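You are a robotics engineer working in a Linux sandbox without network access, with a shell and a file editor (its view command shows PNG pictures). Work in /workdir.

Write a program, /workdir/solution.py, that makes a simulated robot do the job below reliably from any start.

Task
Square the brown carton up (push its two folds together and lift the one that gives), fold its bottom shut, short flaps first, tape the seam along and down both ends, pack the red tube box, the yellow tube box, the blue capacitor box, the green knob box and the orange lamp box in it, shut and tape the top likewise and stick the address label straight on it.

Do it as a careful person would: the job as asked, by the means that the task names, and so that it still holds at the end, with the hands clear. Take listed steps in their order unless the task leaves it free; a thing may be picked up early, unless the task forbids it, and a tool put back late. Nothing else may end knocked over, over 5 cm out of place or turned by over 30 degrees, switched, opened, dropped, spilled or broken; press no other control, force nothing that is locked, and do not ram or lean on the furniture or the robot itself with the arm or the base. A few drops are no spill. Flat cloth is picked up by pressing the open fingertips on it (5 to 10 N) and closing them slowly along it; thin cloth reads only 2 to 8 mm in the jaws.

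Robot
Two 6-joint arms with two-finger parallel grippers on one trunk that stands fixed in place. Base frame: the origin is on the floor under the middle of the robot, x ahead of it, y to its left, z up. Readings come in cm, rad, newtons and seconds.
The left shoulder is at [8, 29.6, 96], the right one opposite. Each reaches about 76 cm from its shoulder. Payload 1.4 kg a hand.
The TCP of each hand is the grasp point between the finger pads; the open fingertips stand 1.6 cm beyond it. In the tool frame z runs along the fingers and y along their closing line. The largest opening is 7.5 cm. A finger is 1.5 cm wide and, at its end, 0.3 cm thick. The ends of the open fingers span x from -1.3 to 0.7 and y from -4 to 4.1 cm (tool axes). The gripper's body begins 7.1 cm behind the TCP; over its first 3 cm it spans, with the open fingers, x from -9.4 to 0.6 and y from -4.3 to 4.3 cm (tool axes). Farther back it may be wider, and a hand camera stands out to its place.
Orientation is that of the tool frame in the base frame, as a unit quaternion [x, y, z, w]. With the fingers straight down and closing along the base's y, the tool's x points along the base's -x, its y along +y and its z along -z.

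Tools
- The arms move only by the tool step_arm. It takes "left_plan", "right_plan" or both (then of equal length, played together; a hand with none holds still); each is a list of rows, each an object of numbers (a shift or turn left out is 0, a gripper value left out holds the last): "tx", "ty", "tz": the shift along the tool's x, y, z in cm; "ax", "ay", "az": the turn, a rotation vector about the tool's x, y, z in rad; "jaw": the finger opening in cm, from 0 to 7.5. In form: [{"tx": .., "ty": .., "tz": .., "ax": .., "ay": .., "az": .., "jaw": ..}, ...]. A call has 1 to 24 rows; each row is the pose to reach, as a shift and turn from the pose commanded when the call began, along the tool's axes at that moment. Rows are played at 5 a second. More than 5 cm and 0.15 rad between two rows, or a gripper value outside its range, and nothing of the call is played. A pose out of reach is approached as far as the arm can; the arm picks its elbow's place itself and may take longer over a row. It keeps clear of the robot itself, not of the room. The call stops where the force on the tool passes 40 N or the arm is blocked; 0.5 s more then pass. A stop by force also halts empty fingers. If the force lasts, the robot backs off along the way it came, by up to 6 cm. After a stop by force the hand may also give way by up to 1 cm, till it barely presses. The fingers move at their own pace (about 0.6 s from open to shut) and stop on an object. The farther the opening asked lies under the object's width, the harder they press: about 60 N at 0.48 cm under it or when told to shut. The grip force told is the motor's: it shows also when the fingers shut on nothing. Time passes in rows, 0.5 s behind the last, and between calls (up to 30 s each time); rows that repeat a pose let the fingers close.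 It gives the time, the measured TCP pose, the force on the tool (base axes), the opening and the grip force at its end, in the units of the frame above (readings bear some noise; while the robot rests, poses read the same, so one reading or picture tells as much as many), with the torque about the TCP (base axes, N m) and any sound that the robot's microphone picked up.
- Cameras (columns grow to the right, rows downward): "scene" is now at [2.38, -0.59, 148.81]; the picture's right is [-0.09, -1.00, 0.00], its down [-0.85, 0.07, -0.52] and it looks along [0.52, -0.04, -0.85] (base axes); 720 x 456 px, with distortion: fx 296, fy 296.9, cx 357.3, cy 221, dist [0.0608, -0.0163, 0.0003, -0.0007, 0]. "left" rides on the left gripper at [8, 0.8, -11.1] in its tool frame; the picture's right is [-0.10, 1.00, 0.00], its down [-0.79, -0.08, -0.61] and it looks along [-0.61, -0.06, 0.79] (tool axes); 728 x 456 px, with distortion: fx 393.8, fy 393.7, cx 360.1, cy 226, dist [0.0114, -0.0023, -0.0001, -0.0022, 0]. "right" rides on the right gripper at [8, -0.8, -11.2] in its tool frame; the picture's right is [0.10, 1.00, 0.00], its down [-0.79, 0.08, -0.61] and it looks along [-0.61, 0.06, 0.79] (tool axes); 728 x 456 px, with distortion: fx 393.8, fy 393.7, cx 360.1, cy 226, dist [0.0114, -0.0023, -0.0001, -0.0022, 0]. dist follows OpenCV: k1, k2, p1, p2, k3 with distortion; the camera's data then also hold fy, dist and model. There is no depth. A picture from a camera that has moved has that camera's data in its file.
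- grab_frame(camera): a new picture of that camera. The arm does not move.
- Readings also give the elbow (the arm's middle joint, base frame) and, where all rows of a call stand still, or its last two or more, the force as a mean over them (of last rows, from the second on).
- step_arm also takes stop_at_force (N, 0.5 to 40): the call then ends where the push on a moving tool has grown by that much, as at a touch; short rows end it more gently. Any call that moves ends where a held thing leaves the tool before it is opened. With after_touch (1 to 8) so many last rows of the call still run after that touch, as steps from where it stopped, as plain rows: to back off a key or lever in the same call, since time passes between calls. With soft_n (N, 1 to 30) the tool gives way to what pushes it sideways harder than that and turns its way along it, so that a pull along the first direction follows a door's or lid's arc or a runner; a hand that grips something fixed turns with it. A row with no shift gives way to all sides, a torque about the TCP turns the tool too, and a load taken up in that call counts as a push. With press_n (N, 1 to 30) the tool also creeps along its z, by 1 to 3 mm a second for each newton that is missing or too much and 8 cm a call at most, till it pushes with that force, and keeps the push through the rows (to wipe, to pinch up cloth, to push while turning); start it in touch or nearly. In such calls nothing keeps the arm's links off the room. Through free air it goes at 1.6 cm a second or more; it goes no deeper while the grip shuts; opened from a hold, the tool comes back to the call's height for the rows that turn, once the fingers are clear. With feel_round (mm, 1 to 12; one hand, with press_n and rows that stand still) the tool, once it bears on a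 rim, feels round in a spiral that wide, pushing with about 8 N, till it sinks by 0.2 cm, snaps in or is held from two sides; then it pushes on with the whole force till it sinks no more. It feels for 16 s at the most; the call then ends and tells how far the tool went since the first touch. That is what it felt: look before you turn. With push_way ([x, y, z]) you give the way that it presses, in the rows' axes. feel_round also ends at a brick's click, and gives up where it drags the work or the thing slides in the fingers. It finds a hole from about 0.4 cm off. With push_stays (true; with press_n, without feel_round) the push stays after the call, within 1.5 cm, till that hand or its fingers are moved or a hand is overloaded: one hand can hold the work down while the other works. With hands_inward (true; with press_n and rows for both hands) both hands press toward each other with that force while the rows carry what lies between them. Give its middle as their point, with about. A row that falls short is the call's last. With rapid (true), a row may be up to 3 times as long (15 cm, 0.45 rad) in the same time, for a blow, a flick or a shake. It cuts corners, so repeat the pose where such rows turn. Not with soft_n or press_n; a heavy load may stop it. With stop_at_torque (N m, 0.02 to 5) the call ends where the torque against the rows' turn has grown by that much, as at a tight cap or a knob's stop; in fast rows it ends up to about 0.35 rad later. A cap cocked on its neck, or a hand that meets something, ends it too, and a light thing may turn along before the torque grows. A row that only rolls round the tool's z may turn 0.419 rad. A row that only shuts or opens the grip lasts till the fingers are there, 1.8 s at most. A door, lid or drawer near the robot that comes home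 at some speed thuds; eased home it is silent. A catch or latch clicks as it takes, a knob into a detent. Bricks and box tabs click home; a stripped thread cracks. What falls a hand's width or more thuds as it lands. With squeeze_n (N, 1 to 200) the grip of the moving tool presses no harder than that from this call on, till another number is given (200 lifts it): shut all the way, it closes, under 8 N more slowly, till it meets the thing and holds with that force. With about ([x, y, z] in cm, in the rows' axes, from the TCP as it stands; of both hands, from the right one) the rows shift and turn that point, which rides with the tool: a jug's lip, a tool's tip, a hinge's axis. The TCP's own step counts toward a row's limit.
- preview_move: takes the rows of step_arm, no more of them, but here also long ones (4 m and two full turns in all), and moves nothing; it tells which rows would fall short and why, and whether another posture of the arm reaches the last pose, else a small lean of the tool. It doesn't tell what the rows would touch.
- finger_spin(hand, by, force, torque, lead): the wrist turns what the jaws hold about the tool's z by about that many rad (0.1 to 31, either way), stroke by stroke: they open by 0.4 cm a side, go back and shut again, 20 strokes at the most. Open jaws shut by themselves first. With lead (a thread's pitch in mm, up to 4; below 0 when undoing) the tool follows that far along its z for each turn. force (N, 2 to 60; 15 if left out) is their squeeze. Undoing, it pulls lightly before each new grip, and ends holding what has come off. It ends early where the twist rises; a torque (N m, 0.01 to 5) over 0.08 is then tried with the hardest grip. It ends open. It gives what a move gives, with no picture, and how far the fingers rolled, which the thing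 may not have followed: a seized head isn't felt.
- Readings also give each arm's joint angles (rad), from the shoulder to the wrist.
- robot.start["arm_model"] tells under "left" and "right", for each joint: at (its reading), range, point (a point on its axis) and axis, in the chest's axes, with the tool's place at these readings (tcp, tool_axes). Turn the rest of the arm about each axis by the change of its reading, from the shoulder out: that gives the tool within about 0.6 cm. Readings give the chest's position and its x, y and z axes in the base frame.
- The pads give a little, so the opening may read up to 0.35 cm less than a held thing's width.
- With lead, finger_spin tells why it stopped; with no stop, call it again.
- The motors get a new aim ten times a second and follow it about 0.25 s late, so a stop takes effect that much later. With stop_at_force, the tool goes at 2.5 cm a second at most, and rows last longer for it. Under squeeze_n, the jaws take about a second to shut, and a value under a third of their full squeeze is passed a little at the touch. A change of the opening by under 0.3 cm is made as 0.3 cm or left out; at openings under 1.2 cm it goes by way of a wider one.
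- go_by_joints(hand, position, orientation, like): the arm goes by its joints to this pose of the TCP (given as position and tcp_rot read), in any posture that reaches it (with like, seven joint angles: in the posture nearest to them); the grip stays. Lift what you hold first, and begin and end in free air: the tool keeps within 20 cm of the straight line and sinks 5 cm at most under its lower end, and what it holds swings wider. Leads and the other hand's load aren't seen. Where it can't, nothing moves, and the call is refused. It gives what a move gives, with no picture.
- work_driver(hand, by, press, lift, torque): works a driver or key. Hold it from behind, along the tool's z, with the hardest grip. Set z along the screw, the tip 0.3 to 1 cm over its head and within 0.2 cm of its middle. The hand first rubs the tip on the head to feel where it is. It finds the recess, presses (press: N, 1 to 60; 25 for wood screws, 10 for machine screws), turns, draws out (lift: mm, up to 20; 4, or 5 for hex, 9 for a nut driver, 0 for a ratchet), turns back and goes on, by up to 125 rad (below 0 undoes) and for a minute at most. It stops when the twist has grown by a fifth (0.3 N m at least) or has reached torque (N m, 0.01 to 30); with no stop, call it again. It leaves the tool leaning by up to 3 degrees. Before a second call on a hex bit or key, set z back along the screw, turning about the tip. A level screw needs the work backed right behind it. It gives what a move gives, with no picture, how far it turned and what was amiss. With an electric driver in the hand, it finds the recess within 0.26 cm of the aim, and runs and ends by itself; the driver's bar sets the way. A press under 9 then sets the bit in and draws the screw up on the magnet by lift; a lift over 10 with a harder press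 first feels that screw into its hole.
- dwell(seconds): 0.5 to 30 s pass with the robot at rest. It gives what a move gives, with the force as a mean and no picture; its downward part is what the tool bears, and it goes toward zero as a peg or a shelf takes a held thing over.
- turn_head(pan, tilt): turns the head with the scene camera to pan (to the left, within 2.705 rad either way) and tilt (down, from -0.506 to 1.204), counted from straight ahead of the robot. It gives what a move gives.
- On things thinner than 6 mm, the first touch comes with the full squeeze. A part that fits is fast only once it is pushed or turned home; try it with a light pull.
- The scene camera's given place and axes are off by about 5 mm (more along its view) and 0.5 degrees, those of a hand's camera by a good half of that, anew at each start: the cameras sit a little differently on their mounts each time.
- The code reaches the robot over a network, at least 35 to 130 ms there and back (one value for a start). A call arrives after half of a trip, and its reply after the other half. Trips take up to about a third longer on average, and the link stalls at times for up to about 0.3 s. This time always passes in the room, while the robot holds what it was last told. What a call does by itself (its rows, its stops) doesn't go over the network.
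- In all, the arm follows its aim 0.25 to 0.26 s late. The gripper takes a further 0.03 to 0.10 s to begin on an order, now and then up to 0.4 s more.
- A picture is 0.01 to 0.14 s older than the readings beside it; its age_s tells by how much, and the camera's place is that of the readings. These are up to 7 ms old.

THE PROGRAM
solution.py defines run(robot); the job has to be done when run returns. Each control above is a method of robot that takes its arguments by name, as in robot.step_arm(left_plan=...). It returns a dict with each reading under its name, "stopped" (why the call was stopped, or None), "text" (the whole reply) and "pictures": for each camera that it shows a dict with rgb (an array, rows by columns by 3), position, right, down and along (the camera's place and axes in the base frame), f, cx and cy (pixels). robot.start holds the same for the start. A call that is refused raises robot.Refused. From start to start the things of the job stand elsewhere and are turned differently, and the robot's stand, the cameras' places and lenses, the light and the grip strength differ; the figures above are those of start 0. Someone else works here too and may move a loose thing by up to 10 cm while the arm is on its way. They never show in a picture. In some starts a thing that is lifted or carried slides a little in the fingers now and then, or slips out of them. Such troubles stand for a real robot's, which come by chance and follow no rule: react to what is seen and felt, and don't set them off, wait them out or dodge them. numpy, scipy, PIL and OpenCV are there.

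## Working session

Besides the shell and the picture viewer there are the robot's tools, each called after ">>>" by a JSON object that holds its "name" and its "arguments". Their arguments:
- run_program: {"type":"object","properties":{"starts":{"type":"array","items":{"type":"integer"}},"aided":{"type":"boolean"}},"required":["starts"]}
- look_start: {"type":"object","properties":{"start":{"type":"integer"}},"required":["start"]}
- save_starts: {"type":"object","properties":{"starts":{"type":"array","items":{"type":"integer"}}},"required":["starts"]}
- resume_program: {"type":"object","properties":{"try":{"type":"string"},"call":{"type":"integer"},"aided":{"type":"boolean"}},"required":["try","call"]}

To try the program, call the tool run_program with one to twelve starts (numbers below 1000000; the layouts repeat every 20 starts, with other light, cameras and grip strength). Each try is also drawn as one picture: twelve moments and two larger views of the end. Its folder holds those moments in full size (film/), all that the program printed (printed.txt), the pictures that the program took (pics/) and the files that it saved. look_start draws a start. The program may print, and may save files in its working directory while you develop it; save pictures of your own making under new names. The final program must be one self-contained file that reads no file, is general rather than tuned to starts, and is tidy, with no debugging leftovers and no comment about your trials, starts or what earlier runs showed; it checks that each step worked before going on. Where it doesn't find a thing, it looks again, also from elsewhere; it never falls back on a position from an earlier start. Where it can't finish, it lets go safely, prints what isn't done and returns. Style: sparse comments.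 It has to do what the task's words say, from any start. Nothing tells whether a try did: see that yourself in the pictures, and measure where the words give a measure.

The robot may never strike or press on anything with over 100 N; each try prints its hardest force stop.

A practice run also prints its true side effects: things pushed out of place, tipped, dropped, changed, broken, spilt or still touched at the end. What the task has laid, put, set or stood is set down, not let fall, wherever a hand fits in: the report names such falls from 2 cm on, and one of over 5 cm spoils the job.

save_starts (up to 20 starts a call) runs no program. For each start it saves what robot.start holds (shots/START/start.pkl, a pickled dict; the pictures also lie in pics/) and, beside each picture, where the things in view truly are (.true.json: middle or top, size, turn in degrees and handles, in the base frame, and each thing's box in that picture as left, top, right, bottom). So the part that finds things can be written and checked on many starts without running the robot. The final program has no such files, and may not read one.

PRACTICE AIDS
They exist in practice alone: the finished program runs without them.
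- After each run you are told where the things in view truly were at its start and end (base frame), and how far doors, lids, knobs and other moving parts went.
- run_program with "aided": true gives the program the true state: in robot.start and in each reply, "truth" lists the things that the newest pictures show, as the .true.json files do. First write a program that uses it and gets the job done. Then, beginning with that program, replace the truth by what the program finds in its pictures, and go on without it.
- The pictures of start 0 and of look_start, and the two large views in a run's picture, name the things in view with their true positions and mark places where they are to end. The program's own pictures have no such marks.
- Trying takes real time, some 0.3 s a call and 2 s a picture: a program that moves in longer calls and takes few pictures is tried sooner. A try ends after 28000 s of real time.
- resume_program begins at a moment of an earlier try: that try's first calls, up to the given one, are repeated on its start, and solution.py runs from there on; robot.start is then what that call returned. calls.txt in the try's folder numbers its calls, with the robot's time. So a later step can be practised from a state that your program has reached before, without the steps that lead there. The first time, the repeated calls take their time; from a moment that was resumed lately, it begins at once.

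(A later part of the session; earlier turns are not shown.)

>>> {"name": "run_program", "arguments": {"starts": [100,102,103,105,110,111,112,113,115,117,118,119]}}

```text
start 100: the program ran to its end; ended at 2329 s after 886 calls; force stops 0; side effects: none; picture: runs/081_start100/film.png
truly, at the start (base frame, cm): brown carton middle [46.7, -2.5, 74.2], turned -66.0 degrees; red tube box middle [38.9, 17.9, 76.0], turned -174.0 degrees; brown carton inside top [42.6, -4.3, 82.8], turned -66.0 degrees; yellow tube box middle [38.3, 37.1, 76.0], turned 0.0 degrees; blue capacitor box middle [66.4, 3.7, 75.5], turned -73.0 degrees; green knob box middle [52.2, 28.8, 75.6], turned -81.0 degrees; orange lamp box middle [32.9, -35.1, 75.5], turned -4.0 degrees; address label middle [66.3, 22.7, 81.5], turned -113.0 degrees; brown carton front bottom flap middle [38.1, -6.2, 74.2], turned to 0.0 degrees (shut 90.0, open 0.0); brown carton left bottom flap middle [37.1, -2.9, 74.9], turned to 0.0 degrees (shut 90.0, open 0.0); brown carton back bottom flap middle [45.0, -21.8, 75.2], turned to 0.0 degrees (shut 90.0, open 0.0); brown carton left wall middle [45.3, 0.7, 74.9], turned to 2.0 degrees (shut 90.0, open 0.0); brown carton back wall middle [53.6, -18.0, 75.2], turned to 178.0 degrees (shut 90.0, open 0.0); brown carton left top flap middle [53.6, 4.4, 74.9], turned to 0.0 degrees (shut 90.0, open 0.0); brown carton front top flap middle [55.3, 1.3, 74.2], turned to 0.0 degrees (shut 90.0, open 0.0); brown carton back top flap middle [62.1, -14.3, 75.2], turned to 0.0 degrees (shut 90.0, open 0.0)
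truly, at the end (base frame, cm): green knob box middle [37.6, 2.5, 80.3], turned 20.0 degrees; address label middle [38.3, -2.0, 84.5], turned -162.0 degrees; brown carton right top flap middle [44.8, -8.4, 83.9], turned to 89.9 degrees (shut 90.0, open 0.0); brown carton left top flap middle [40.1, 6.7, 83.9], turned to 89.9 degrees (shut 90.0, open 0.0); brown carton back top flap middle [38.4, -2.5, 84.3], turned to 90.2 degrees (shut 90.0, open 0.0)
truly, parts that move: brown carton front bottom flap turns from 90 (shut) to 0 (open) degrees: 0 at the start, 0 to 90.3 on the way, 90.2 at the end; brown carton left bottom flap turns from 90 (shut) to 0 (open) degrees: 0 at the start, 0 to 119.5 on the way, 89.7 at the end; brown carton back bottom flap turns from 90 (shut) to 0 (open) degrees: 0 at the start, -0.1 to 90.3 on the way, 90 at the end; brown carton left wall turns from 90 (shut) to 0 (open) degrees: 2 at the start, 2 to 135 on the way, 87.8 at the end; brown carton back wall turns from 90 (shut) to 0 (open) degrees: 178 at the start, 45 to 178 on the way, 92.2 at the end; brown carton left top flap turns from 90 (shut) to 0 (open) degrees: 0 at the start, 0 to 102.8 on the way, 89.9 at the end; brown carton front top flap turns from 90 (shut) to 0 (open) degrees: 0 at the start, -6.4 to 90.3 on the way, 90.1 at the end; brown carton back top flap turns from 90 (shut) to 0 (open) degrees: 0 at the start, -1.5 to 90.3 on the way, 90.2 at the end
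Done.

start 102: the program ran to its end; ended at 2171 s after 840 calls; force stops 0; side effects: none; picture: runs/081_start102/film.png
truly, at the start (base frame, cm): brown carton middle [46.0, -6.7, 74.2], turned -81.0 degrees; red tube box middle [45.2, 11.1, 76.0], turned -90.0 degrees; brown carton inside top [41.6, -7.4, 82.8], turned -81.0 degrees; yellow tube box middle [40.9, 19.6, 76.0], turned -120.0 degrees; blue capacitor box middle [56.6, 12.5, 75.5], turned 115.0 degrees; green knob box middle [54.2, 26.8, 75.6], turned -38.0 degrees; orange lamp box middle [41.5, -45.8, 75.5], turned -160.0 degrees; address label middle [75.3, 12.4, 81.5], turned -79.0 degrees; brown carton front bottom flap middle [36.7, -8.1, 74.2], turned to 0.0 degrees (shut 90.0, open 0.0); brown carton left bottom flap middle [36.6, -4.6, 74.9], turned to 0.0 degrees (shut 90.0, open 0.0); brown carton back bottom flap middle [39.2, -24.9, 75.2], turned to 0.0 degrees (shut 90.0, open 0.0); brown carton left wall middle [45.5, -3.2, 74.9], turned to 2.0 degrees (shut 90.0, open 0.0); brown carton back wall middle [48.5, -23.5, 75.2], turned to 178.0 degrees (shut 90.0, open 0.0); brown carton left top flap middle [54.3, -1.9, 74.9], turned to 0.0 degrees (shut 90.0, open 0.0); brown carton front top flap middle [55.3, -5.3, 74.2], turned to 0.0 degrees (shut 90.0, open 0.0); brown carton back top flap middle [57.8, -22.1, 75.2], turned to 0.0 degrees (shut 90.0, open 0.0)
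truly, at the end (base frame, cm): green knob box middle [36.6, 2.2, 80.3], turned 19.0 degrees; address label middle [38.2, -4.0, 84.5], turned -164.0 degrees; brown carton right top flap middle [43.7, -9.9, 83.9], turned to 89.9 degrees (shut 90.0, open 0.0); brown carton back top flap middle [37.5, -3.9, 84.3], turned to 90.1 degrees (shut 90.0, open 0.0); brown carton right wall middle [45.2, -13.9, 79.2], turned to 87.9 degrees (shut 90.0, open 0.0); brown carton left top flap middle [39.3, 5.2, 83.9], turned to 89.9 degrees (shut 90.0, open 0.0)
truly, parts that move: brown carton front bottom flap turns from 90 (shut) to 0 (open) degrees: 0 at the start, -0.1 to 90.3 on the way, 90.2 at the end; brown carton left bottom flap turns from 90 (shut) to 0 (open) degrees: 0 at the start, 0 to 118.1 on the way, 89.8 at the end; brown carton back bottom flap turns from 90 (shut) to 0 (open) degrees: 0 at the start, 0 to 90.3 on the way, 90 at the end; brown carton left wall turns from 90 (shut) to 0 (open) degrees: 2 at the start, 2 to 135 on the way, 87.9 at the end; brown carton back wall turns from 90 (shut) to 0 (open) degrees: 178 at the start, 45 to 178 on the way, 92.1 at the end; brown carton left top flap turns from 90 (shut) to 0 (open) degrees: 0 at the start, 0 to 98.3 on the way, 89.9 at the end; brown carton front top flap turns from 90 (shut) to 0 (open) degrees: 0 at the start, -0.1 to 90.3 on the way, 90.1 at the end; brown carton back top flap turns from 90 (shut) to 0 (open) degrees: 0 at the start, -2 to 90.3 on the way, 90.1 at the end
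Done.

start 103: the program ran to its end; ended at 2326 s after 908 calls; force stops 1, the hardest at 207 N; side effects: none; picture: runs/081_start103/film.png
truly, at the start (base frame, cm): brown carton middle [41.1, 4.6, 74.2], turned -90.0 degrees; red tube box middle [44.5, 25.8, 76.0], turned 160.0 degrees; brown carton inside top [36.6, 4.6, 82.8], turned -90.0 degrees; yellow tube box middle [54.7, 22.9, 76.0], turned 2.0 degrees; blue capacitor box middle [40.0, 39.2, 75.5], turned -111.0 degrees; green knob box middle [54.8, 40.3, 75.6], turned 112.0 degrees; orange lamp box middle [41.2, -28.0, 75.5], turned 177.0 degrees; address label middle [65.6, 25.6, 81.5], turned -108.0 degrees; brown carton right bottom flap middle [31.9, -15.9, 74.5], turned to -0.0 degrees (shut 90.0, open 0.0); red tape gun middle [53.4, -38.3, 76.9], turned 10.0 degrees; brown carton left bottom flap middle [32.1, 8.1, 74.9], turned to 0.0 degrees (shut 90.0, open 0.0); brown carton right wall middle [40.9, -16.0, 74.5], turned to 2.0 degrees (shut 90.0, open 0.0); brown carton back bottom flap middle [31.6, -12.4, 75.2], turned to 0.0 degrees (shut 90.0, open 0.0); brown carton left wall middle [41.1, 8.1, 74.9], turned to 2.0 degrees (shut 90.0, open 0.0); brown carton front bottom flap middle [31.7, 4.6, 74.2], turned to 0.0 degrees (shut 90.0, open 0.0); brown carton back wall middle [41.0, -12.4, 75.2], turned to 178.0 degrees (shut 90.0, open 0.0)
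truly, at the end (base frame, cm): green knob box middle [37.5, 2.7, 80.3], turned -158.0 degrees; address label middle [38.7, -2.4, 84.5], turned -160.0 degrees; brown carton left top flap middle [39.6, 6.3, 83.9], turned to 89.9 degrees (shut 90.0, open 0.0); brown carton right top flap middle [45.7, -8.2, 83.9], turned to 89.9 degrees (shut 90.0, open 0.0); brown carton left wall middle [38.0, 10.3, 79.2], turned to 90.7 degrees (shut 90.0, open 0.0); brown carton back top flap middle [38.6, -2.5, 84.3], turned to 90.2 degrees (shut 90.0, open 0.0)
truly, parts that move: brown carton right bottom flap turns from 90 (shut) to 0 (open) degrees: -0 at the start, -0 to 117.9 on the way, 89.7 at the end; brown carton left bottom flap turns from 90 (shut) to 0 (open) degrees: 0 at the start, 0 to 120.6 on the way, 89.8 at the end; brown carton right wall turns from 90 (shut) to 0 (open) degrees: 2 at the start, 2 to 135 on the way, 90.7 at the end; brown carton back bottom flap turns from 90 (shut) to 0 (open) degrees: 0 at the start, 0 to 90.3 on the way, 90 at the end; brown carton left wall turns from 90 (shut) to 0 (open) degrees: 2 at the start, 2 to 135 on the way, 90.7 at the end; brown carton front bottom flap turns from 90 (shut) to 0 (open) degrees: 0 at the start, 0 to 90.3 on the way, 90 at the end; brown carton back wall turns from 90 (shut) to 0 (open) degrees: 178 at the start, 45 to 178 on the way, 89.3 at the end; brown carton back top flap turns from 90 (shut) to 0 (open) degrees: 0 at the start, -1.4 to 90.3 on the way, 90.2 at the end
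Trying again: stopped in row 8 (right hand): the held thing left the tool; the commanded pose is now the measured one
Trying again: stopped in row 1 (right hand): the force on the tool passed its limit at 207 N (the readings are from after the stop); the commanded pose is now the measured one
Trying again: stopped in row 8 (right hand): the held thing left the tool; the commanded pose is now the measured one
Done.

start 105: the program ran to its end; ended at 2207 s after 865 calls; force stops 0; side effects: none; picture: runs/081_start105/film.png
truly, at the start (base frame, cm): brown carton middle [42.5, -5.5, 74.2], turned -101.0 degrees; red tube box middle [44.7, 11.7, 76.0], turned -92.0 degrees; brown carton inside top [38.1, -4.6, 82.8], turned -101.0 degrees; yellow tube box middle [35.1, 29.2, 76.0], turned 103.0 degrees; blue capacitor box middle [63.8, 2.7, 75.5], turned -81.0 degrees; green knob box middle [48.4, 18.5, 75.6], turned -82.0 degrees; orange lamp box middle [39.8, -39.3, 75.5], turned 164.0 degrees; address label middle [61.7, 16.5, 81.5], turned -75.0 degrees; brown carton back bottom flap middle [30.0, -20.3, 75.2], turned to 0.0 degrees (shut 90.0, open 0.0); brown carton front bottom flap middle [33.3, -3.7, 74.2], turned to 0.0 degrees (shut 90.0, open 0.0); brown carton left bottom flap middle [34.4, -0.3, 74.9], turned to 0.0 degrees (shut 90.0, open 0.0); brown carton back wall middle [39.2, -22.2, 75.2], turned to 178.0 degrees (shut 90.0, open 0.0); brown carton left wall middle [43.2, -2.1, 74.9], turned to 2.0 degrees (shut 90.0, open 0.0); brown carton back top flap middle [48.4, -24.0, 75.2], turned to 0.0 degrees (shut 90.0, open 0.0); brown carton front top flap middle [51.7, -7.3, 74.2], turned to 0.0 degrees (shut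 90.0, open 0.0); brown carton left top flap middle [52.0, -3.8, 74.9], turned to 0.0 degrees (shut 90.0, open 0.0)
truly, at the end (base frame, cm): brown carton middle [52.7, -11.9, 79.2], turned -72.0 degrees; green knob box middle [41.0, -14.1, 80.1], turned 18.0 degrees; address label middle [40.3, -16.3, 84.5], turned -164.0 degrees; brown carton right top flap middle [46.7, -22.1, 83.9], turned to 89.9 degrees (shut 90.0, open 0.0); brown carton back top flap middle [40.3, -16.0, 84.3], turned to 90.2 degrees (shut 90.0, open 0.0); brown carton front top flap middle [48.5, -13.2, 84.3], turned to 90.1 degrees (shut 90.0, open 0.0); brown carton back wall middle [36.2, -17.3, 79.2], turned to 90.7 degrees (shut 90.0, open 0.0); brown carton right wall middle [48.1, -26.2, 79.2], turned to 89.3 degrees (shut 90.0, open 0.0); brown carton left top flap middle [42.1, -7.1, 83.9], turned to 89.9 degrees (shut 90.0, open 0.0); roll of packing paper middle [69.0, 33.8, 89.0], turned -90.0 degrees
truly, parts that move: brown carton back bottom flap turns from 90 (shut) to 0 (open) degrees: 0 at the start, 0 to 90.3 on the way, 90 at the end; brown carton front bottom flap turns from 90 (shut) to 0 (open) degrees: 0 at the start, -1.2 to 90.3 on the way, 90 at the end; brown carton left bottom flap turns from 90 (shut) to 0 (open) degrees: 0 at the start, 0 to 119.6 on the way, 89.8 at the end; brown carton back wall turns from 90 (shut) to 0 (open) degrees: 178 at the start, 45 to 178 on the way, 90.7 at the end; brown carton left wall turns from 90 (shut) to 0 (open) degrees: 2 at the start, 2 to 135 on the way, 89.3 at the end; brown carton back top flap turns from 90 (shut) to 0 (open) degrees: 0 at the start, -1.5 to 90.3 on the way, 90.2 at the end; brown carton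 front top flap turns from 90 (shut) to 0 (open) degrees: 0 at the start, -6.1 to 90.3 on the way, 90.1 at the end; brown carton left top flap turns from 90 (shut) to 0 (open) degrees: 0 at the start, 0 to 98.8 on the way, 89.9 at the end
Done.

start 110: the program ran to its end; ended at 2092 s after 815 calls; force stops 0; side effects: none; picture: runs/081_start110/film.png
truly, at the start (base frame, cm): brown carton middle [49.0, -0.7, 74.2], turned -90.0 degrees; red tube box middle [36.5, 17.1, 76.0], turned -71.0 degrees; brown carton inside top [44.5, -0.7, 82.8], turned -90.0 degrees; yellow tube box middle [49.8, 18.7, 76.0], turned -156.0 degrees; blue capacitor box middle [56.7, 34.2, 75.5], turned 75.0 degrees; green knob box middle [59.4, 24.4, 75.6], turned -100.0 degrees; orange lamp box middle [38.5, -36.7, 75.5], turned -170.0 degrees; address label middle [68.5, 20.8, 81.5], turned -90.0 degrees; brown carton front bottom flap middle [39.6, -0.7, 74.2], turned to 0.0 degrees (shut 90.0, open 0.0); brown carton left bottom flap middle [40.0, 2.8, 74.9], turned to 0.0 degrees (shut 90.0, open 0.0); brown carton back bottom flap middle [39.6, -17.7, 75.2], turned to 0.0 degrees (shut 90.0, open 0.0); brown carton right bottom flap middle [40.0, -21.2, 74.5], turned to -0.0 degrees (shut 90.0, open 0.0); brown carton left wall middle [49.0, 2.8, 74.9], turned to 2.0 degrees (shut 90.0, open 0.0); brown carton back wall middle [49.0, -17.7, 75.2], turned to 178.0 degrees (shut 90.0, open 0.0); brown carton front top flap middle [58.4, -0.7, 74.2], turned to 0.0 degrees (shut 90.0, open 0.0); brown carton left top flap middle [58.0, 2.8, 74.9], turned to 0.0 degrees (shut 90.0, open 0.0)
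truly, at the end (base frame, cm): green knob box middle [35.6, 2.7, 80.3], turned 19.0 degrees; address label middle [37.5, -3.4, 84.5], turned -161.0 degrees; brown carton right top flap middle [43.1, -9.6, 83.9], turned to 89.9 degrees (shut 90.0, open 0.0); brown carton back top flap middle [36.8, -3.7, 84.3], turned to 90.2 degrees (shut 90.0, open 0.0); brown carton right wall middle [44.5, -13.7, 79.2], turned to 87.8 degrees (shut 90.0, open 0.0); brown carton left top flap middle [38.6, 5.5, 83.9], turned to 89.9 degrees (shut 90.0, open 0.0)
truly, parts that move: brown carton front bottom flap turns from 90 (shut) to 0 (open) degrees: 0 at the start, 0 to 90.3 on the way, 90.2 at the end; brown carton left bottom flap turns from 90 (shut) to 0 (open) degrees: 0 at the start, 0 to 119.4 on the way, 89.7 at the end; brown carton back bottom flap turns from 90 (shut) to 0 (open) degrees: 0 at the start, 0 to 90.3 on the way, 90 at the end; brown carton right bottom flap turns from 90 (shut) to 0 (open) degrees: -0 at the start, -0 to 118.8 on the way, 89.7 at the end; brown carton left wall turns from 90 (shut) to 0 (open) degrees: 2 at the start, 2 to 135 on the way, 87.8 at the end; brown carton back wall turns from 90 (shut) to 0 (open) degrees: 178 at the start, 45 to 178 on the way, 92.2 at the end; brown carton front top flap turns from 90 (shut) to 0 (open) degrees: 0 at the start, -5.7 to 90.3 on the way, 90.1 at the end; brown carton left top flap turns from 90 (shut) to 0 (open) degrees: 0 at the start, -0.1 to 102.5 on the way, 89.9 at the end
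Done.

start 111: the program ran to its end; ended at 2178 s after 835 calls; force stops 0; side effects: none; picture: runs/081_start111/film.png
truly, at the start (base frame, cm): brown carton middle [44.1, 3.9, 74.2], turned -89.0 degrees; red tube box middle [44.9, 25.2, 76.0], turned -99.0 degrees; brown carton inside top [39.6, 3.8, 82.8], turned -89.0 degrees; yellow tube box middle [37.7, 38.9, 76.0], turned -160.0 degrees; blue capacitor box middle [48.9, 35.4, 75.5], turned -172.0 degrees; green knob box middle [60.5, 25.9, 75.6], turned -89.0 degrees; orange lamp box middle [44.5, -36.5, 75.5], turned 166.0 degrees; address label middle [69.3, 27.9, 81.5], turned -92.0 degrees; brown carton front bottom flap middle [34.7, 3.6, 74.2], turned to 0.0 degrees (shut 90.0, open 0.0); brown carton left bottom flap middle [35.0, 7.2, 74.9], turned to 0.0 degrees (shut 90.0, open 0.0); brown carton back bottom flap middle [35.1, -13.4, 75.2], turned to 0.0 degrees (shut 90.0, open 0.0); brown carton left wall middle [44.0, 7.4, 74.9], turned to 2.0 degrees (shut 90.0, open 0.0); brown carton back wall middle [44.5, -13.1, 75.2], turned to 178.0 degrees (shut 90.0, open 0.0); brown carton left top flap middle [53.0, 7.6, 74.9], turned to 0.0 degrees (shut 90.0, open 0.0); brown carton front top flap middle [53.5, 4.1, 74.2], turned to 0.0 degrees (shut 90.0, open 0.0); brown carton back top flap middle [53.9, -12.9, 75.2], turned to 0.0 degrees (shut 90.0, open 0.0)
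truly, at the end (base frame, cm): green knob box middle [36.7, 3.7, 80.3], turned 14.0 degrees; address label middle [38.3, -1.8, 84.6], turned -166.0 degrees; brown carton right top flap middle [43.3, -9.0, 83.9], turned to 89.9 degrees (shut 90.0, open 0.0); brown carton right wall middle [44.5, -13.2, 79.2], turned to 87.9 degrees (shut 90.0, open 0.0); brown carton back top flap middle [37.5, -2.6, 84.3], turned to 90.2 degrees (shut 90.0, open 0.0); brown carton left top flap middle [40.0, 6.3, 83.9], turned to 89.9 degrees (shut 90.0, open 0.0); brown carton front top flap middle [45.8, -0.1, 84.3], turned to 90.1 degrees (shut 90.0, open 0.0)
truly, parts that move: brown carton front bottom flap turns from 90 (shut) to 0 (open) degrees: 0 at the start, 0 to 90.3 on the way, 90 at the end; brown carton left bottom flap turns from 90 (shut) to 0 (open) degrees: 0 at the start, 0 to 119.5 on the way, 89.7 at the end; brown carton back bottom flap turns from 90 (shut) to 0 (open) degrees: 0 at the start, 0 to 90.3 on the way, 90 at the end; brown carton left wall turns from 90 (shut) to 0 (open) degrees: 2 at the start, 2 to 135 on the way, 87.9 at the end; brown carton back wall turns from 90 (shut) to 0 (open) degrees: 178 at the start, 45 to 178 on the way, 92.1 at the end; brown carton left top flap turns from 90 (shut) to 0 (open) degrees: 0 at the start, -0.2 to 103 on the way, 89.9 at the end; brown carton front top flap turns from 90 (shut) to 0 (open) degrees: 0 at the start, -2.4 to 90.3 on the way, 90.1 at the end; brown carton back top flap turns from 90 (shut) to 0 (open) degrees: 0 at the start, -2 to 90.3 on the way, 90.2 at the end
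Stopped: stopped in row 12 (right hand): the arm was blocked (hand on something outside); the commanded pose is now the measured one. Not done: stick the label on.

start 112: the program ran to its end; ended at 2422 s after 939 calls; force stops 0; side effects: none; picture: runs/081_start112/film.png
truly, at the start (base frame, cm): brown carton middle [44.0, -5.7, 74.2], turned -90.0 degrees; red tube box middle [30.8, 22.3, 76.0], turned -169.0 degrees; brown carton inside top [39.5, -5.7, 82.8], turned -90.0 degrees; yellow tube box middle [40.3, 26.8, 76.0], turned 24.0 degrees; blue capacitor box middle [48.5, 13.0, 75.5], turned -57.0 degrees; green knob box middle [53.4, 29.7, 75.6], turned 155.0 degrees; orange lamp box middle [33.5, -41.7, 75.5], turned -170.0 degrees; address label middle [63.5, 15.8, 81.5], turned -90.0 degrees; brown carton left bottom flap middle [35.0, -2.2, 74.9], turned to 0.0 degrees (shut 90.0, open 0.0); brown carton front bottom flap middle [34.6, -5.7, 74.2], turned to 0.0 degrees (shut 90.0, open 0.0); brown carton left wall middle [44.0, -2.2, 74.9], turned to 2.0 degrees (shut 90.0, open 0.0); brown carton back bottom flap middle [34.6, -22.7, 75.2], turned to 0.0 degrees (shut 90.0, open 0.0); brown carton left top flap middle [53.0, -2.2, 74.9], turned to 0.0 degrees (shut 90.0, open 0.0); brown carton back wall middle [44.0, -22.7, 75.2], turned to 178.0 degrees (shut 90.0, open 0.0); brown carton front top flap middle [53.4, -5.7, 74.2], turned to 0.0 degrees (shut 90.0, open 0.0); brown carton back top flap middle [53.4, -22.7, 75.2], turned to 0.0 degrees (shut 90.0, open 0.0)
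truly, at the end (base frame, cm): green knob box middle [40.0, -6.3, 80.3], turned -163.0 degrees; address label middle [41.1, -10.2, 84.6], turned -163.0 degrees; brown carton right top flap middle [46.4, -17.2, 83.9], turned to 89.9 degrees (shut 90.0, open 0.0); brown carton back top flap middle [40.2, -11.1, 84.3], turned to 90.2 degrees (shut 90.0, open 0.0); brown carton front top flap middle [48.4, -8.0, 84.3], turned to 90.1 degrees (shut 90.0, open 0.0); brown carton back wall middle [36.1, -12.3, 79.2], turned to 92.2 degrees (shut 90.0, open 0.0)
truly, parts that move: brown carton left bottom flap turns from 90 (shut) to 0 (open) degrees: 0 at the start, 0 to 119.1 on the way, 89.8 at the end; brown carton front bottom flap turns from 90 (shut) to 0 (open) degrees: 0 at the start, -1.5 to 90.3 on the way, 90.2 at the end; brown carton left wall turns from 90 (shut) to 0 (open) degrees: 2 at the start, 2 to 135 on the way, 87.8 at the end; brown carton back bottom flap turns from 90 (shut) to 0 (open) degrees: 0 at the start, 0 to 90.3 on the way, 90 at the end; brown carton left top flap turns from 90 (shut) to 0 (open) degrees: 0 at the start, 0 to 102.7 on the way, 89.9 at the end; brown carton back wall turns from 90 (shut) to 0 (open) degrees: 178 at the start, 45 to 178 on the way, 92.2 at the end; brown carton front top flap turns from 90 (shut) to 0 (open) degrees: 0 at the start, -5.4 to 90.3 on the way, 90.1 at the end; brown carton back top flap turns from 90 (shut) to 0 (open) degrees: 0 at the start, -0.9 to 90.3 on the way, 90.2 at the end
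Trying again: there is no room to take the yellow
Trying again: stopped in row 8 (right hand): the held thing left the tool; the commanded pose is now the measured one
Done.

start 113: the program ran to its end; ended at 2324 s after 868 calls; force stops 0; side effects: none; picture: runs/081_start113/film.png
truly, at the start (base frame, cm): brown carton middle [37.8, -2.9, 74.2], turned -84.0 degrees; red tube box middle [30.0, 17.6, 76.0], turned 88.0 degrees; brown carton inside top [33.3, -3.4, 82.8], turned -84.0 degrees; yellow tube box middle [35.9, 30.7, 76.0], turned -95.0 degrees; blue capacitor box middle [31.1, 38.9, 75.5], turned -30.0 degrees; green knob box middle [48.5, 19.4, 75.6], turned 7.0 degrees; orange lamp box middle [27.5, -36.8, 75.5], turned -152.0 degrees; address label middle [59.5, 25.1, 81.5], turned -115.0 degrees; brown carton front bottom flap middle [28.4, -3.9, 74.2], turned to 0.0 degrees (shut 90.0, open 0.0); brown carton left bottom flap middle [28.5, -0.4, 74.9], turned to 0.0 degrees (shut 90.0, open 0.0); brown carton left wall middle [37.4, 0.6, 74.9], turned to 2.0 degrees (shut 90.0, open 0.0); brown carton back bottom flap middle [30.3, -20.8, 75.2], turned to 0.0 degrees (shut 90.0, open 0.0); brown carton back wall middle [39.6, -19.8, 75.2], turned to 178.0 degrees (shut 90.0, open 0.0); brown carton front top flap middle [47.1, -1.9, 74.2], turned to 0.0 degrees (shut 90.0, open 0.0); brown carton left top flap middle [46.3, 1.5, 74.9], turned to 0.0 degrees (shut 90.0, open 0.0); brown carton back top flap middle [48.9, -18.8, 75.2], turned to 0.0 degrees (shut 90.0, open 0.0)
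truly, at the end (base frame, cm): brown carton middle [49.1, 0.8, 79.2], turned -73.0 degrees; address label middle [54.5, 27.1, 74.0], turned -118.0 degrees; roll of packing paper middle [64.0, 38.8, 89.0], turned -90.0 degrees; brown carton left top flap middle [38.7, 5.5, 83.9], turned to 90.0 degrees (shut 90.0, open 0.0); brown carton right top flap middle [43.1, -9.6, 83.9], turned to 90.0 degrees (shut 90.0, open 0.0); brown carton left wall middle [37.2, 9.6, 79.2], turned to 87.8 degrees (shut 90.0, open 0.0); brown carton back top flap middle [36.9, -3.7, 84.3], turned to 90.3 degrees (shut 90.0, open 0.0); brown carton right wall middle [44.6, -13.7, 79.2], turned to 87.8 degrees (shut 90.0, open 0.0)
truly, parts that move: brown carton front bottom flap turns from 90 (shut) to 0 (open) degrees: 0 at the start, 0 to 90.3 on the way, 90.2 at the end; brown carton left bottom flap turns from 90 (shut) to 0 (open) degrees: 0 at the start, 0 to 119.6 on the way, 89.7 at the end; brown carton left wall turns from 90 (shut) to 0 (open) degrees: 2 at the start, 2 to 135 on the way, 87.8 at the end; brown carton back bottom flap turns from 90 (shut) to 0 (open) degrees: 0 at the start, 0 to 90.3 on the way, 90 at the end; brown carton back wall turns from 90 (shut) to 0 (open) degrees: 178 at the start, 45 to 178 on the way, 92.2 at the end; brown carton front top flap turns from 90 (shut) to 0 (open) degrees: 0 at the start, -1.5 to 90.3 on the way, 90.2 at the end; brown carton left top flap turns from 90 (shut) to 0 (open) degrees: 0 at the start, 0 to 98.2 on the way, 90 at the end; brown carton back top flap turns from 90 (shut) to 0 (open) degrees: 0 at the start, -1.5 to 90.3 on the way, 90.3 at the end
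Trying again: the fingers took the feeder with the label
Trying again: the label is nowhere to be seen
Trying again: the label is nowhere to be seen
Stopped: the left hand cannot reach [ 66. -56.  86.]. Not done: stick the label on.

start 115: the program ran to its end; ended at 2529 s after 969 calls; force stops 0; side effects: none; picture: runs/081_start115/film.png
truly, at the start (base frame, cm): brown carton middle [31.9, -5.7, 74.2], turned -96.0 degrees; red tube box middle [28.7, 11.5, 76.0], turned 86.0 degrees; brown carton inside top [27.4, -5.2, 82.8], turned -96.0 degrees; yellow tube box middle [24.4, 23.5, 76.0], turned -107.0 degrees; blue capacitor box middle [51.3, -7.0, 75.5], turned 157.0 degrees; green knob box middle [41.8, 19.9, 75.6], turned -126.0 degrees; orange lamp box middle [26.5, -46.9, 75.5], turned -166.0 degrees; address label middle [53.4, 13.5, 81.5], turned -76.0 degrees; brown carton back wall middle [30.1, -22.6, 75.2], turned to 178.0 degrees (shut 90.0, open 0.0); brown carton left wall middle [32.2, -2.2, 74.9], turned to 2.0 degrees (shut 90.0, open 0.0); brown carton back bottom flap middle [20.7, -21.6, 75.2], turned to 0.0 degrees (shut 90.0, open 0.0); brown carton left bottom flap middle [23.3, -1.2, 74.9], turned to 0.0 degrees (shut 90.0, open 0.0); brown carton back top flap middle [39.4, -23.6, 75.2], turned to 0.0 degrees (shut 90.0, open 0.0); brown carton front bottom flap middle [22.5, -4.7, 74.2], turned to 0.0 degrees (shut 90.0, open 0.0); brown carton front top flap middle [41.2, -6.7, 74.2], turned to 0.0 degrees (shut 90.0, open 0.0); brown carton left top flap middle [41.2, -3.2, 74.9], turned to 0.0 degrees (shut 90.0, open 0.0)
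truly, at the end (base frame, cm): green knob box middle [43.0, -10.2, 80.3], turned 19.0 degrees; address label middle [38.9, -17.0, 84.5], turned -165.0 degrees; brown carton right top flap middle [44.5, -23.4, 83.9], turned to 89.8 degrees (shut 90.0, open 0.0); brown carton back top flap middle [38.2, -17.4, 84.3], turned to 90.1 degrees (shut 90.0, open 0.0); roll of packing paper middle [59.0, 33.8, 89.0], turned -90.0 degrees; brown carton front top flap middle [46.4, -14.4, 84.3], turned to 90.1 degrees (shut 90.0, open 0.0); brown carton right wall middle [45.9, -27.5, 79.2], turned to 88.3 degrees (shut 90.0, open 0.0); brown carton back wall middle [34.1, -18.6, 79.2], turned to 91.7 degrees (shut 90.0, open 0.0); brown carton left top flap middle [40.2, -8.3, 83.9], turned to 89.8 degrees (shut 90.0, open 0.0); red tape gun middle [38.7, -48.4, 76.9], turned 10.0 degrees
truly, parts that move: brown carton back wall turns from 90 (shut) to 0 (open) degrees: 178 at the start, 45 to 178 on the way, 91.7 at the end; brown carton left wall turns from 90 (shut) to 0 (open) degrees: 2 at the start, 2 to 135 on the way, 88.3 at the end; brown carton back bottom flap turns from 90 (shut) to 0 (open) degrees: 0 at the start, 0 to 90.3 on the way, 90 at the end; brown carton left bottom flap turns from 90 (shut) to 0 (open) degrees: 0 at the start, 0 to 120.5 on the way, 89.7 at the end; brown carton back top flap turns from 90 (shut) to 0 (open) degrees: 0 at the start, -1.5 to 90.3 on the way, 90.1 at the end; brown carton front bottom flap turns from 90 (shut) to 0 (open) degrees: 0 at the start, 0 to 90.3 on the way, 90.2 at the end; brown carton front top flap turns from 90 (shut) to 0 (open) degrees: 0 at the start, -2.4 to 90.3 on the way, 90.1 at the end; brown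 carton left top flap turns from 90 (shut) to 0 (open) degrees: 0 at the start, 0 to 102.8 on the way, 89.8 at the end
Trying again: an arm would meet the robot
Trying again: an arm would meet the robot
Trying again: an arm would meet the robot
Trying again: an arm would meet the robot
Trying again: a long flap does not fold
Trying again: stopped in row 7 (right hand): the held thing left the tool; the commanded pose is now the measured one
Done.

start 117: the program ran to its end; ended at 2344 s after 880 calls; force stops 0; side effects: none; picture: runs/081_start117/film.png
truly, at the start (base frame, cm): brown carton middle [47.6, -5.8, 74.2], turned -96.0 degrees; red tube box middle [43.7, 16.7, 76.0], turned -96.0 degrees; brown carton inside top [43.1, -5.3, 82.8], turned -96.0 degrees; yellow tube box middle [41.2, 25.8, 76.0], turned 115.0 degrees; blue capacitor box middle [68.1, 2.2, 75.5], turned 126.0 degrees; green knob box middle [57.1, 22.5, 75.6], turned -30.0 degrees; orange lamp box middle [39.5, -40.2, 75.5], turned -154.0 degrees; address label middle [66.6, 14.7, 81.5], turned -78.0 degrees; brown carton back bottom flap middle [36.3, -21.6, 75.2], turned to 0.0 degrees (shut 90.0, open 0.0); brown carton front bottom flap middle [38.2, -4.7, 74.2], turned to 0.0 degrees (shut 90.0, open 0.0); brown carton left bottom flap middle [39.0, -1.3, 74.9], turned to 0.0 degrees (shut 90.0, open 0.0); brown carton back wall middle [45.7, -22.6, 75.2], turned to 178.0 degrees (shut 90.0, open 0.0); brown carton left wall middle [47.9, -2.3, 74.9], turned to 2.0 degrees (shut 90.0, open 0.0); brown carton back top flap middle [55.0, -23.7, 75.2], turned to 0.0 degrees (shut 90.0, open 0.0); brown carton front top flap middle [56.9, -6.8, 74.2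], turned to 0.0 degrees (shut 90.0, open 0.0); brown carton left top flap middle [56.9, -3.3, 74.9], turned to 0.0 degrees (shut 90.0, open 0.0)
truly, at the end (base frame, cm): green knob box middle [48.1, -10.4, 80.3], turned 19.0 degrees; address label middle [43.8, -16.9, 84.5], turned -160.0 degrees; brown carton back top flap middle [43.4, -17.2, 84.3], turned to 90.2 degrees (shut 90.0, open 0.0); brown carton right top flap middle [50.4, -23.1, 83.9], turned to 89.9 degrees (shut 90.0, open 0.0); brown carton front top flap middle [51.6, -14.3, 84.3], turned to 90.1 degrees (shut 90.0, open 0.0); brown carton back wall middle [39.4, -18.8, 79.2], turned to 89.1 degrees (shut 90.0, open 0.0); brown carton left top flap middle [44.6, -8.5, 83.9], turned to 89.9 degrees (shut 90.0, open 0.0); brown carton right wall middle [51.9, -27.1, 79.2], turned to 90.9 degrees (shut 90.0, open 0.0)
truly, parts that move: brown carton back bottom flap turns from 90 (shut) to 0 (open) degrees: 0 at the start, 0 to 90.3 on the way, 90 at the end; brown carton front bottom flap turns from 90 (shut) to 0 (open) degrees: 0 at the start, -0.5 to 90.3 on the way, 90.2 at the end; brown carton left bottom flap turns from 90 (shut) to 0 (open) degrees: 0 at the start, 0 to 118.4 on the way, 89.7 at the end; brown carton back wall turns from 90 (shut) to 0 (open) degrees: 178 at the start, 45 to 178 on the way, 89.1 at the end; brown carton left wall turns from 90 (shut) to 0 (open) degrees: 2 at the start, 2 to 135 on the way, 90.9 at the end; brown carton back top flap turns from 90 (shut) to 0 (open) degrees: 0 at the start, -0.3 to 90.3 on the way, 90.2 at the end; brown carton front top flap turns from 90 (shut) to 0 (open) degrees: 0 at the start, -5.2 to 90.3 on the way, 90.1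 at the end; brown carton left top flap turns from 90 (shut) to 0 (open) degrees: 0 at the start, 0 to 102.2 on the way, 89.9 at the end
Done.

start 118: the program ran to its end; ended at 2472 s after 972 calls; force stops 0; side effects: none; picture: runs/081_start118/film.png
truly, at the start (base frame, cm): brown carton middle [49.3, 1.7, 74.2], turned -90.0 degrees; red tube box middle [34.5, 21.2, 76.0], turned 175.0 degrees; brown carton inside top [44.8, 1.7, 82.8], turned -90.0 degrees; yellow tube box middle [45.1, 29.9, 76.0], turned 66.0 degrees; blue capacitor box middle [69.2, 3.3, 75.5], turned -178.0 degrees; green knob box middle [44.0, 21.6, 75.6], turned 80.0 degrees; orange lamp box middle [38.5, -36.7, 75.5], turned -170.0 degrees; address label middle [68.5, 20.8, 81.5], turned -90.0 degrees; brown carton back bottom flap middle [39.9, -15.3, 75.2], turned to 0.0 degrees (shut 90.0, open 0.0); brown carton front bottom flap middle [39.9, 1.7, 74.2], turned to 0.0 degrees (shut 90.0, open 0.0); brown carton right bottom flap middle [40.3, -18.8, 74.5], turned to -0.0 degrees (shut 90.0, open 0.0); brown carton left bottom flap middle [40.3, 5.2, 74.9], turned to 0.0 degrees (shut 90.0, open 0.0); brown carton back wall middle [49.3, -15.3, 75.2], turned to 178.0 degrees (shut 90.0, open 0.0); brown carton left wall middle [49.3, 5.2, 74.9], turned to 2.0 degrees (shut 90.0, open 0.0); brown carton left top flap middle [58.3, 5.2, 74.9], turned to 0.0 degrees (shut 90.0, open 0.0); brown carton back top flap middle [58.7, -15.3, 75.2], turned to 0.0 degrees (shut 90.0, open 0.0)
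truly, at the end (base frame, cm): brown carton middle [50.3, 2.5, 79.2], turned -72.0 degrees; green knob box middle [37.6, 2.6, 80.3], turned -160.0 degrees; address label middle [38.3, -1.5, 84.5], turned -161.0 degrees; brown carton right top flap middle [44.5, -8.0, 83.9], turned to 89.9 degrees (shut 90.0, open 0.0); brown carton left top flap middle [39.9, 7.1, 83.9], turned to 89.9 degrees (shut 90.0, open 0.0); brown carton back top flap middle [38.1, -2.1, 84.3], turned to 90.2 degrees (shut 90.0, open 0.0); brown carton right wall middle [45.9, -12.0, 79.2], turned to 87.9 degrees (shut 90.0, open 0.0)
truly, parts that move: brown carton back bottom flap turns from 90 (shut) to 0 (open) degrees: 0 at the start, -0.4 to 90.3 on the way, 90 at the end; brown carton front bottom flap turns from 90 (shut) to 0 (open) degrees: 0 at the start, -0.6 to 90.3 on the way, 90.2 at the end; brown carton right bottom flap turns from 90 (shut) to 0 (open) degrees: -0 at the start, -0 to 117.4 on the way, 89.7 at the end; brown carton left bottom flap turns from 90 (shut) to 0 (open) degrees: 0 at the start, 0 to 118.8 on the way, 89.7 at the end; brown carton back wall turns from 90 (shut) to 0 (open) degrees: 178 at the start, 45 to 178 on the way, 92.1 at the end; brown carton left wall turns from 90 (shut) to 0 (open) degrees: 2 at the start, 2 to 135 on the way, 87.9 at the end; brown carton left top flap turns from 90 (shut) to 0 (open) degrees: 0 at the start, -0.1 to 94 on the way, 89.9 at the end; brown carton back top flap turns from 90 (shut) to 0 (open) degrees: 0 at the start, -0.5 to 90.3 on the way, 90.2 at the end
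Trying again: the fingers missed the blue box
Trying again: the blue is not where it seemed to be
Trying again: the fingers missed the blue box
Done.

start 119: the program ran to its end; ended at 2177 s after 855 calls; force stops 0; side effects: none; picture: runs/081_start119/film.png
truly, at the start (base frame, cm): brown carton middle [51.4, 0.7, 74.2], turned -106.0 degrees; red tube box middle [40.7, 24.1, 76.0], turned -102.0 degrees; brown carton inside top [47.1, 1.9, 82.8], turned -106.0 degrees; yellow tube box middle [42.7, 33.8, 76.0], turned 138.0 degrees; blue capacitor box middle [54.5, 23.6, 75.5], turned 2.0 degrees; green knob box middle [56.0, 37.4, 75.6], turned -30.0 degrees; orange lamp box middle [39.3, -36.2, 75.5], turned -174.0 degrees; address label middle [68.3, 29.6, 81.5], turned -89.0 degrees; brown carton back bottom flap middle [37.7, -13.1, 75.2], turned to 0.0 degrees (shut 90.0, open 0.0); brown carton right bottom flap middle [37.1, -16.6, 74.5], turned to -0.0 degrees (shut 90.0, open 0.0); brown carton left bottom flap middle [43.7, 6.5, 74.9], turned to 0.0 degrees (shut 90.0, open 0.0); brown carton front bottom flap middle [42.4, 3.2, 74.2], turned to 0.0 degrees (shut 90.0, open 0.0); brown carton back wall middle [46.7, -15.7, 75.2], turned to 178.0 degrees (shut 90.0, open 0.0); brown carton left wall middle [52.4, 4.0, 74.9], turned to 2.0 degrees (shut 90.0, open 0.0); brown carton back top flap middle [55.7, -18.3, 75.2], turned to 0.0 degrees (shut 90.0, open 0.0); brown carton left top flap middle [61.0, 1.5, 74.9], turned to 0.0 degrees (shut 90.0, open 0.0)
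truly, at the end (base frame, cm): green knob box middle [36.7, 3.5, 80.3], turned 25.0 degrees; address label middle [38.9, -1.9, 84.5], turned -160.0 degrees; brown carton right top flap middle [45.1, -8.4, 83.9], turned to 89.9 degrees (shut 90.0, open 0.0); brown carton left top flap middle [39.6, 6.4, 83.9], turned to 89.9 degrees (shut 90.0, open 0.0); brown carton back top flap middle [38.2, -2.5, 84.3], turned to 90.2 degrees (shut 90.0, open 0.0); brown carton left wall middle [38.1, 10.4, 79.2], turned to 89.9 degrees (shut 90.0, open 0.0)
truly, parts that move: brown carton back bottom flap turns from 90 (shut) to 0 (open) degrees: 0 at the start, 0 to 90.3 on the way, 90 at the end; brown carton right bottom flap turns from 90 (shut) to 0 (open) degrees: -0 at the start, -0 to 118.5 on the way, 89.8 at the end; brown carton left bottom flap turns from 90 (shut) to 0 (open) degrees: 0 at the start, 0 to 120.3 on the way, 89.7 at the end; brown carton front bottom flap turns from 90 (shut) to 0 (open) degrees: 0 at the start, -2.4 to 90.3 on the way, 90.2 at the end; brown carton back wall turns from 90 (shut) to 0 (open) degrees: 178 at the start, 45 to 178 on the way, 90.1 at the end; brown carton left wall turns from 90 (shut) to 0 (open) degrees: 2 at the start, 2 to 135 on the way, 89.9 at the end; brown carton back top flap turns from 90 (shut) to 0 (open) degrees: 0 at the start, -0.8 to 90.3 on the way, 90.2 at the end; brown carton left top flap turns from 90 (shut) to 0 (open) degrees: 0 at the start, -0.1 to 102.7 on the way, 89.9 at the end
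Done.
```

```bash
cd /workdir; cp solution.py old/final_081.py; ls runs/081_start103; ls runs/081_start103/pics | head -5; grep -n -i -E "force|left the tool" runs/081_start103/calls.txt | head; sed -n 1,3p runs/081_start103/calls.txt | cut -c1-400
```

```text
calls.txt
film
film.png
pics
printed.txt
solution.py
000_left.json
000_left.png
000_right.json
000_right.png
000_scene.json
1 1.2 s turn_head
2 5.8 s step_arm
3 10.6 s step_arm
```

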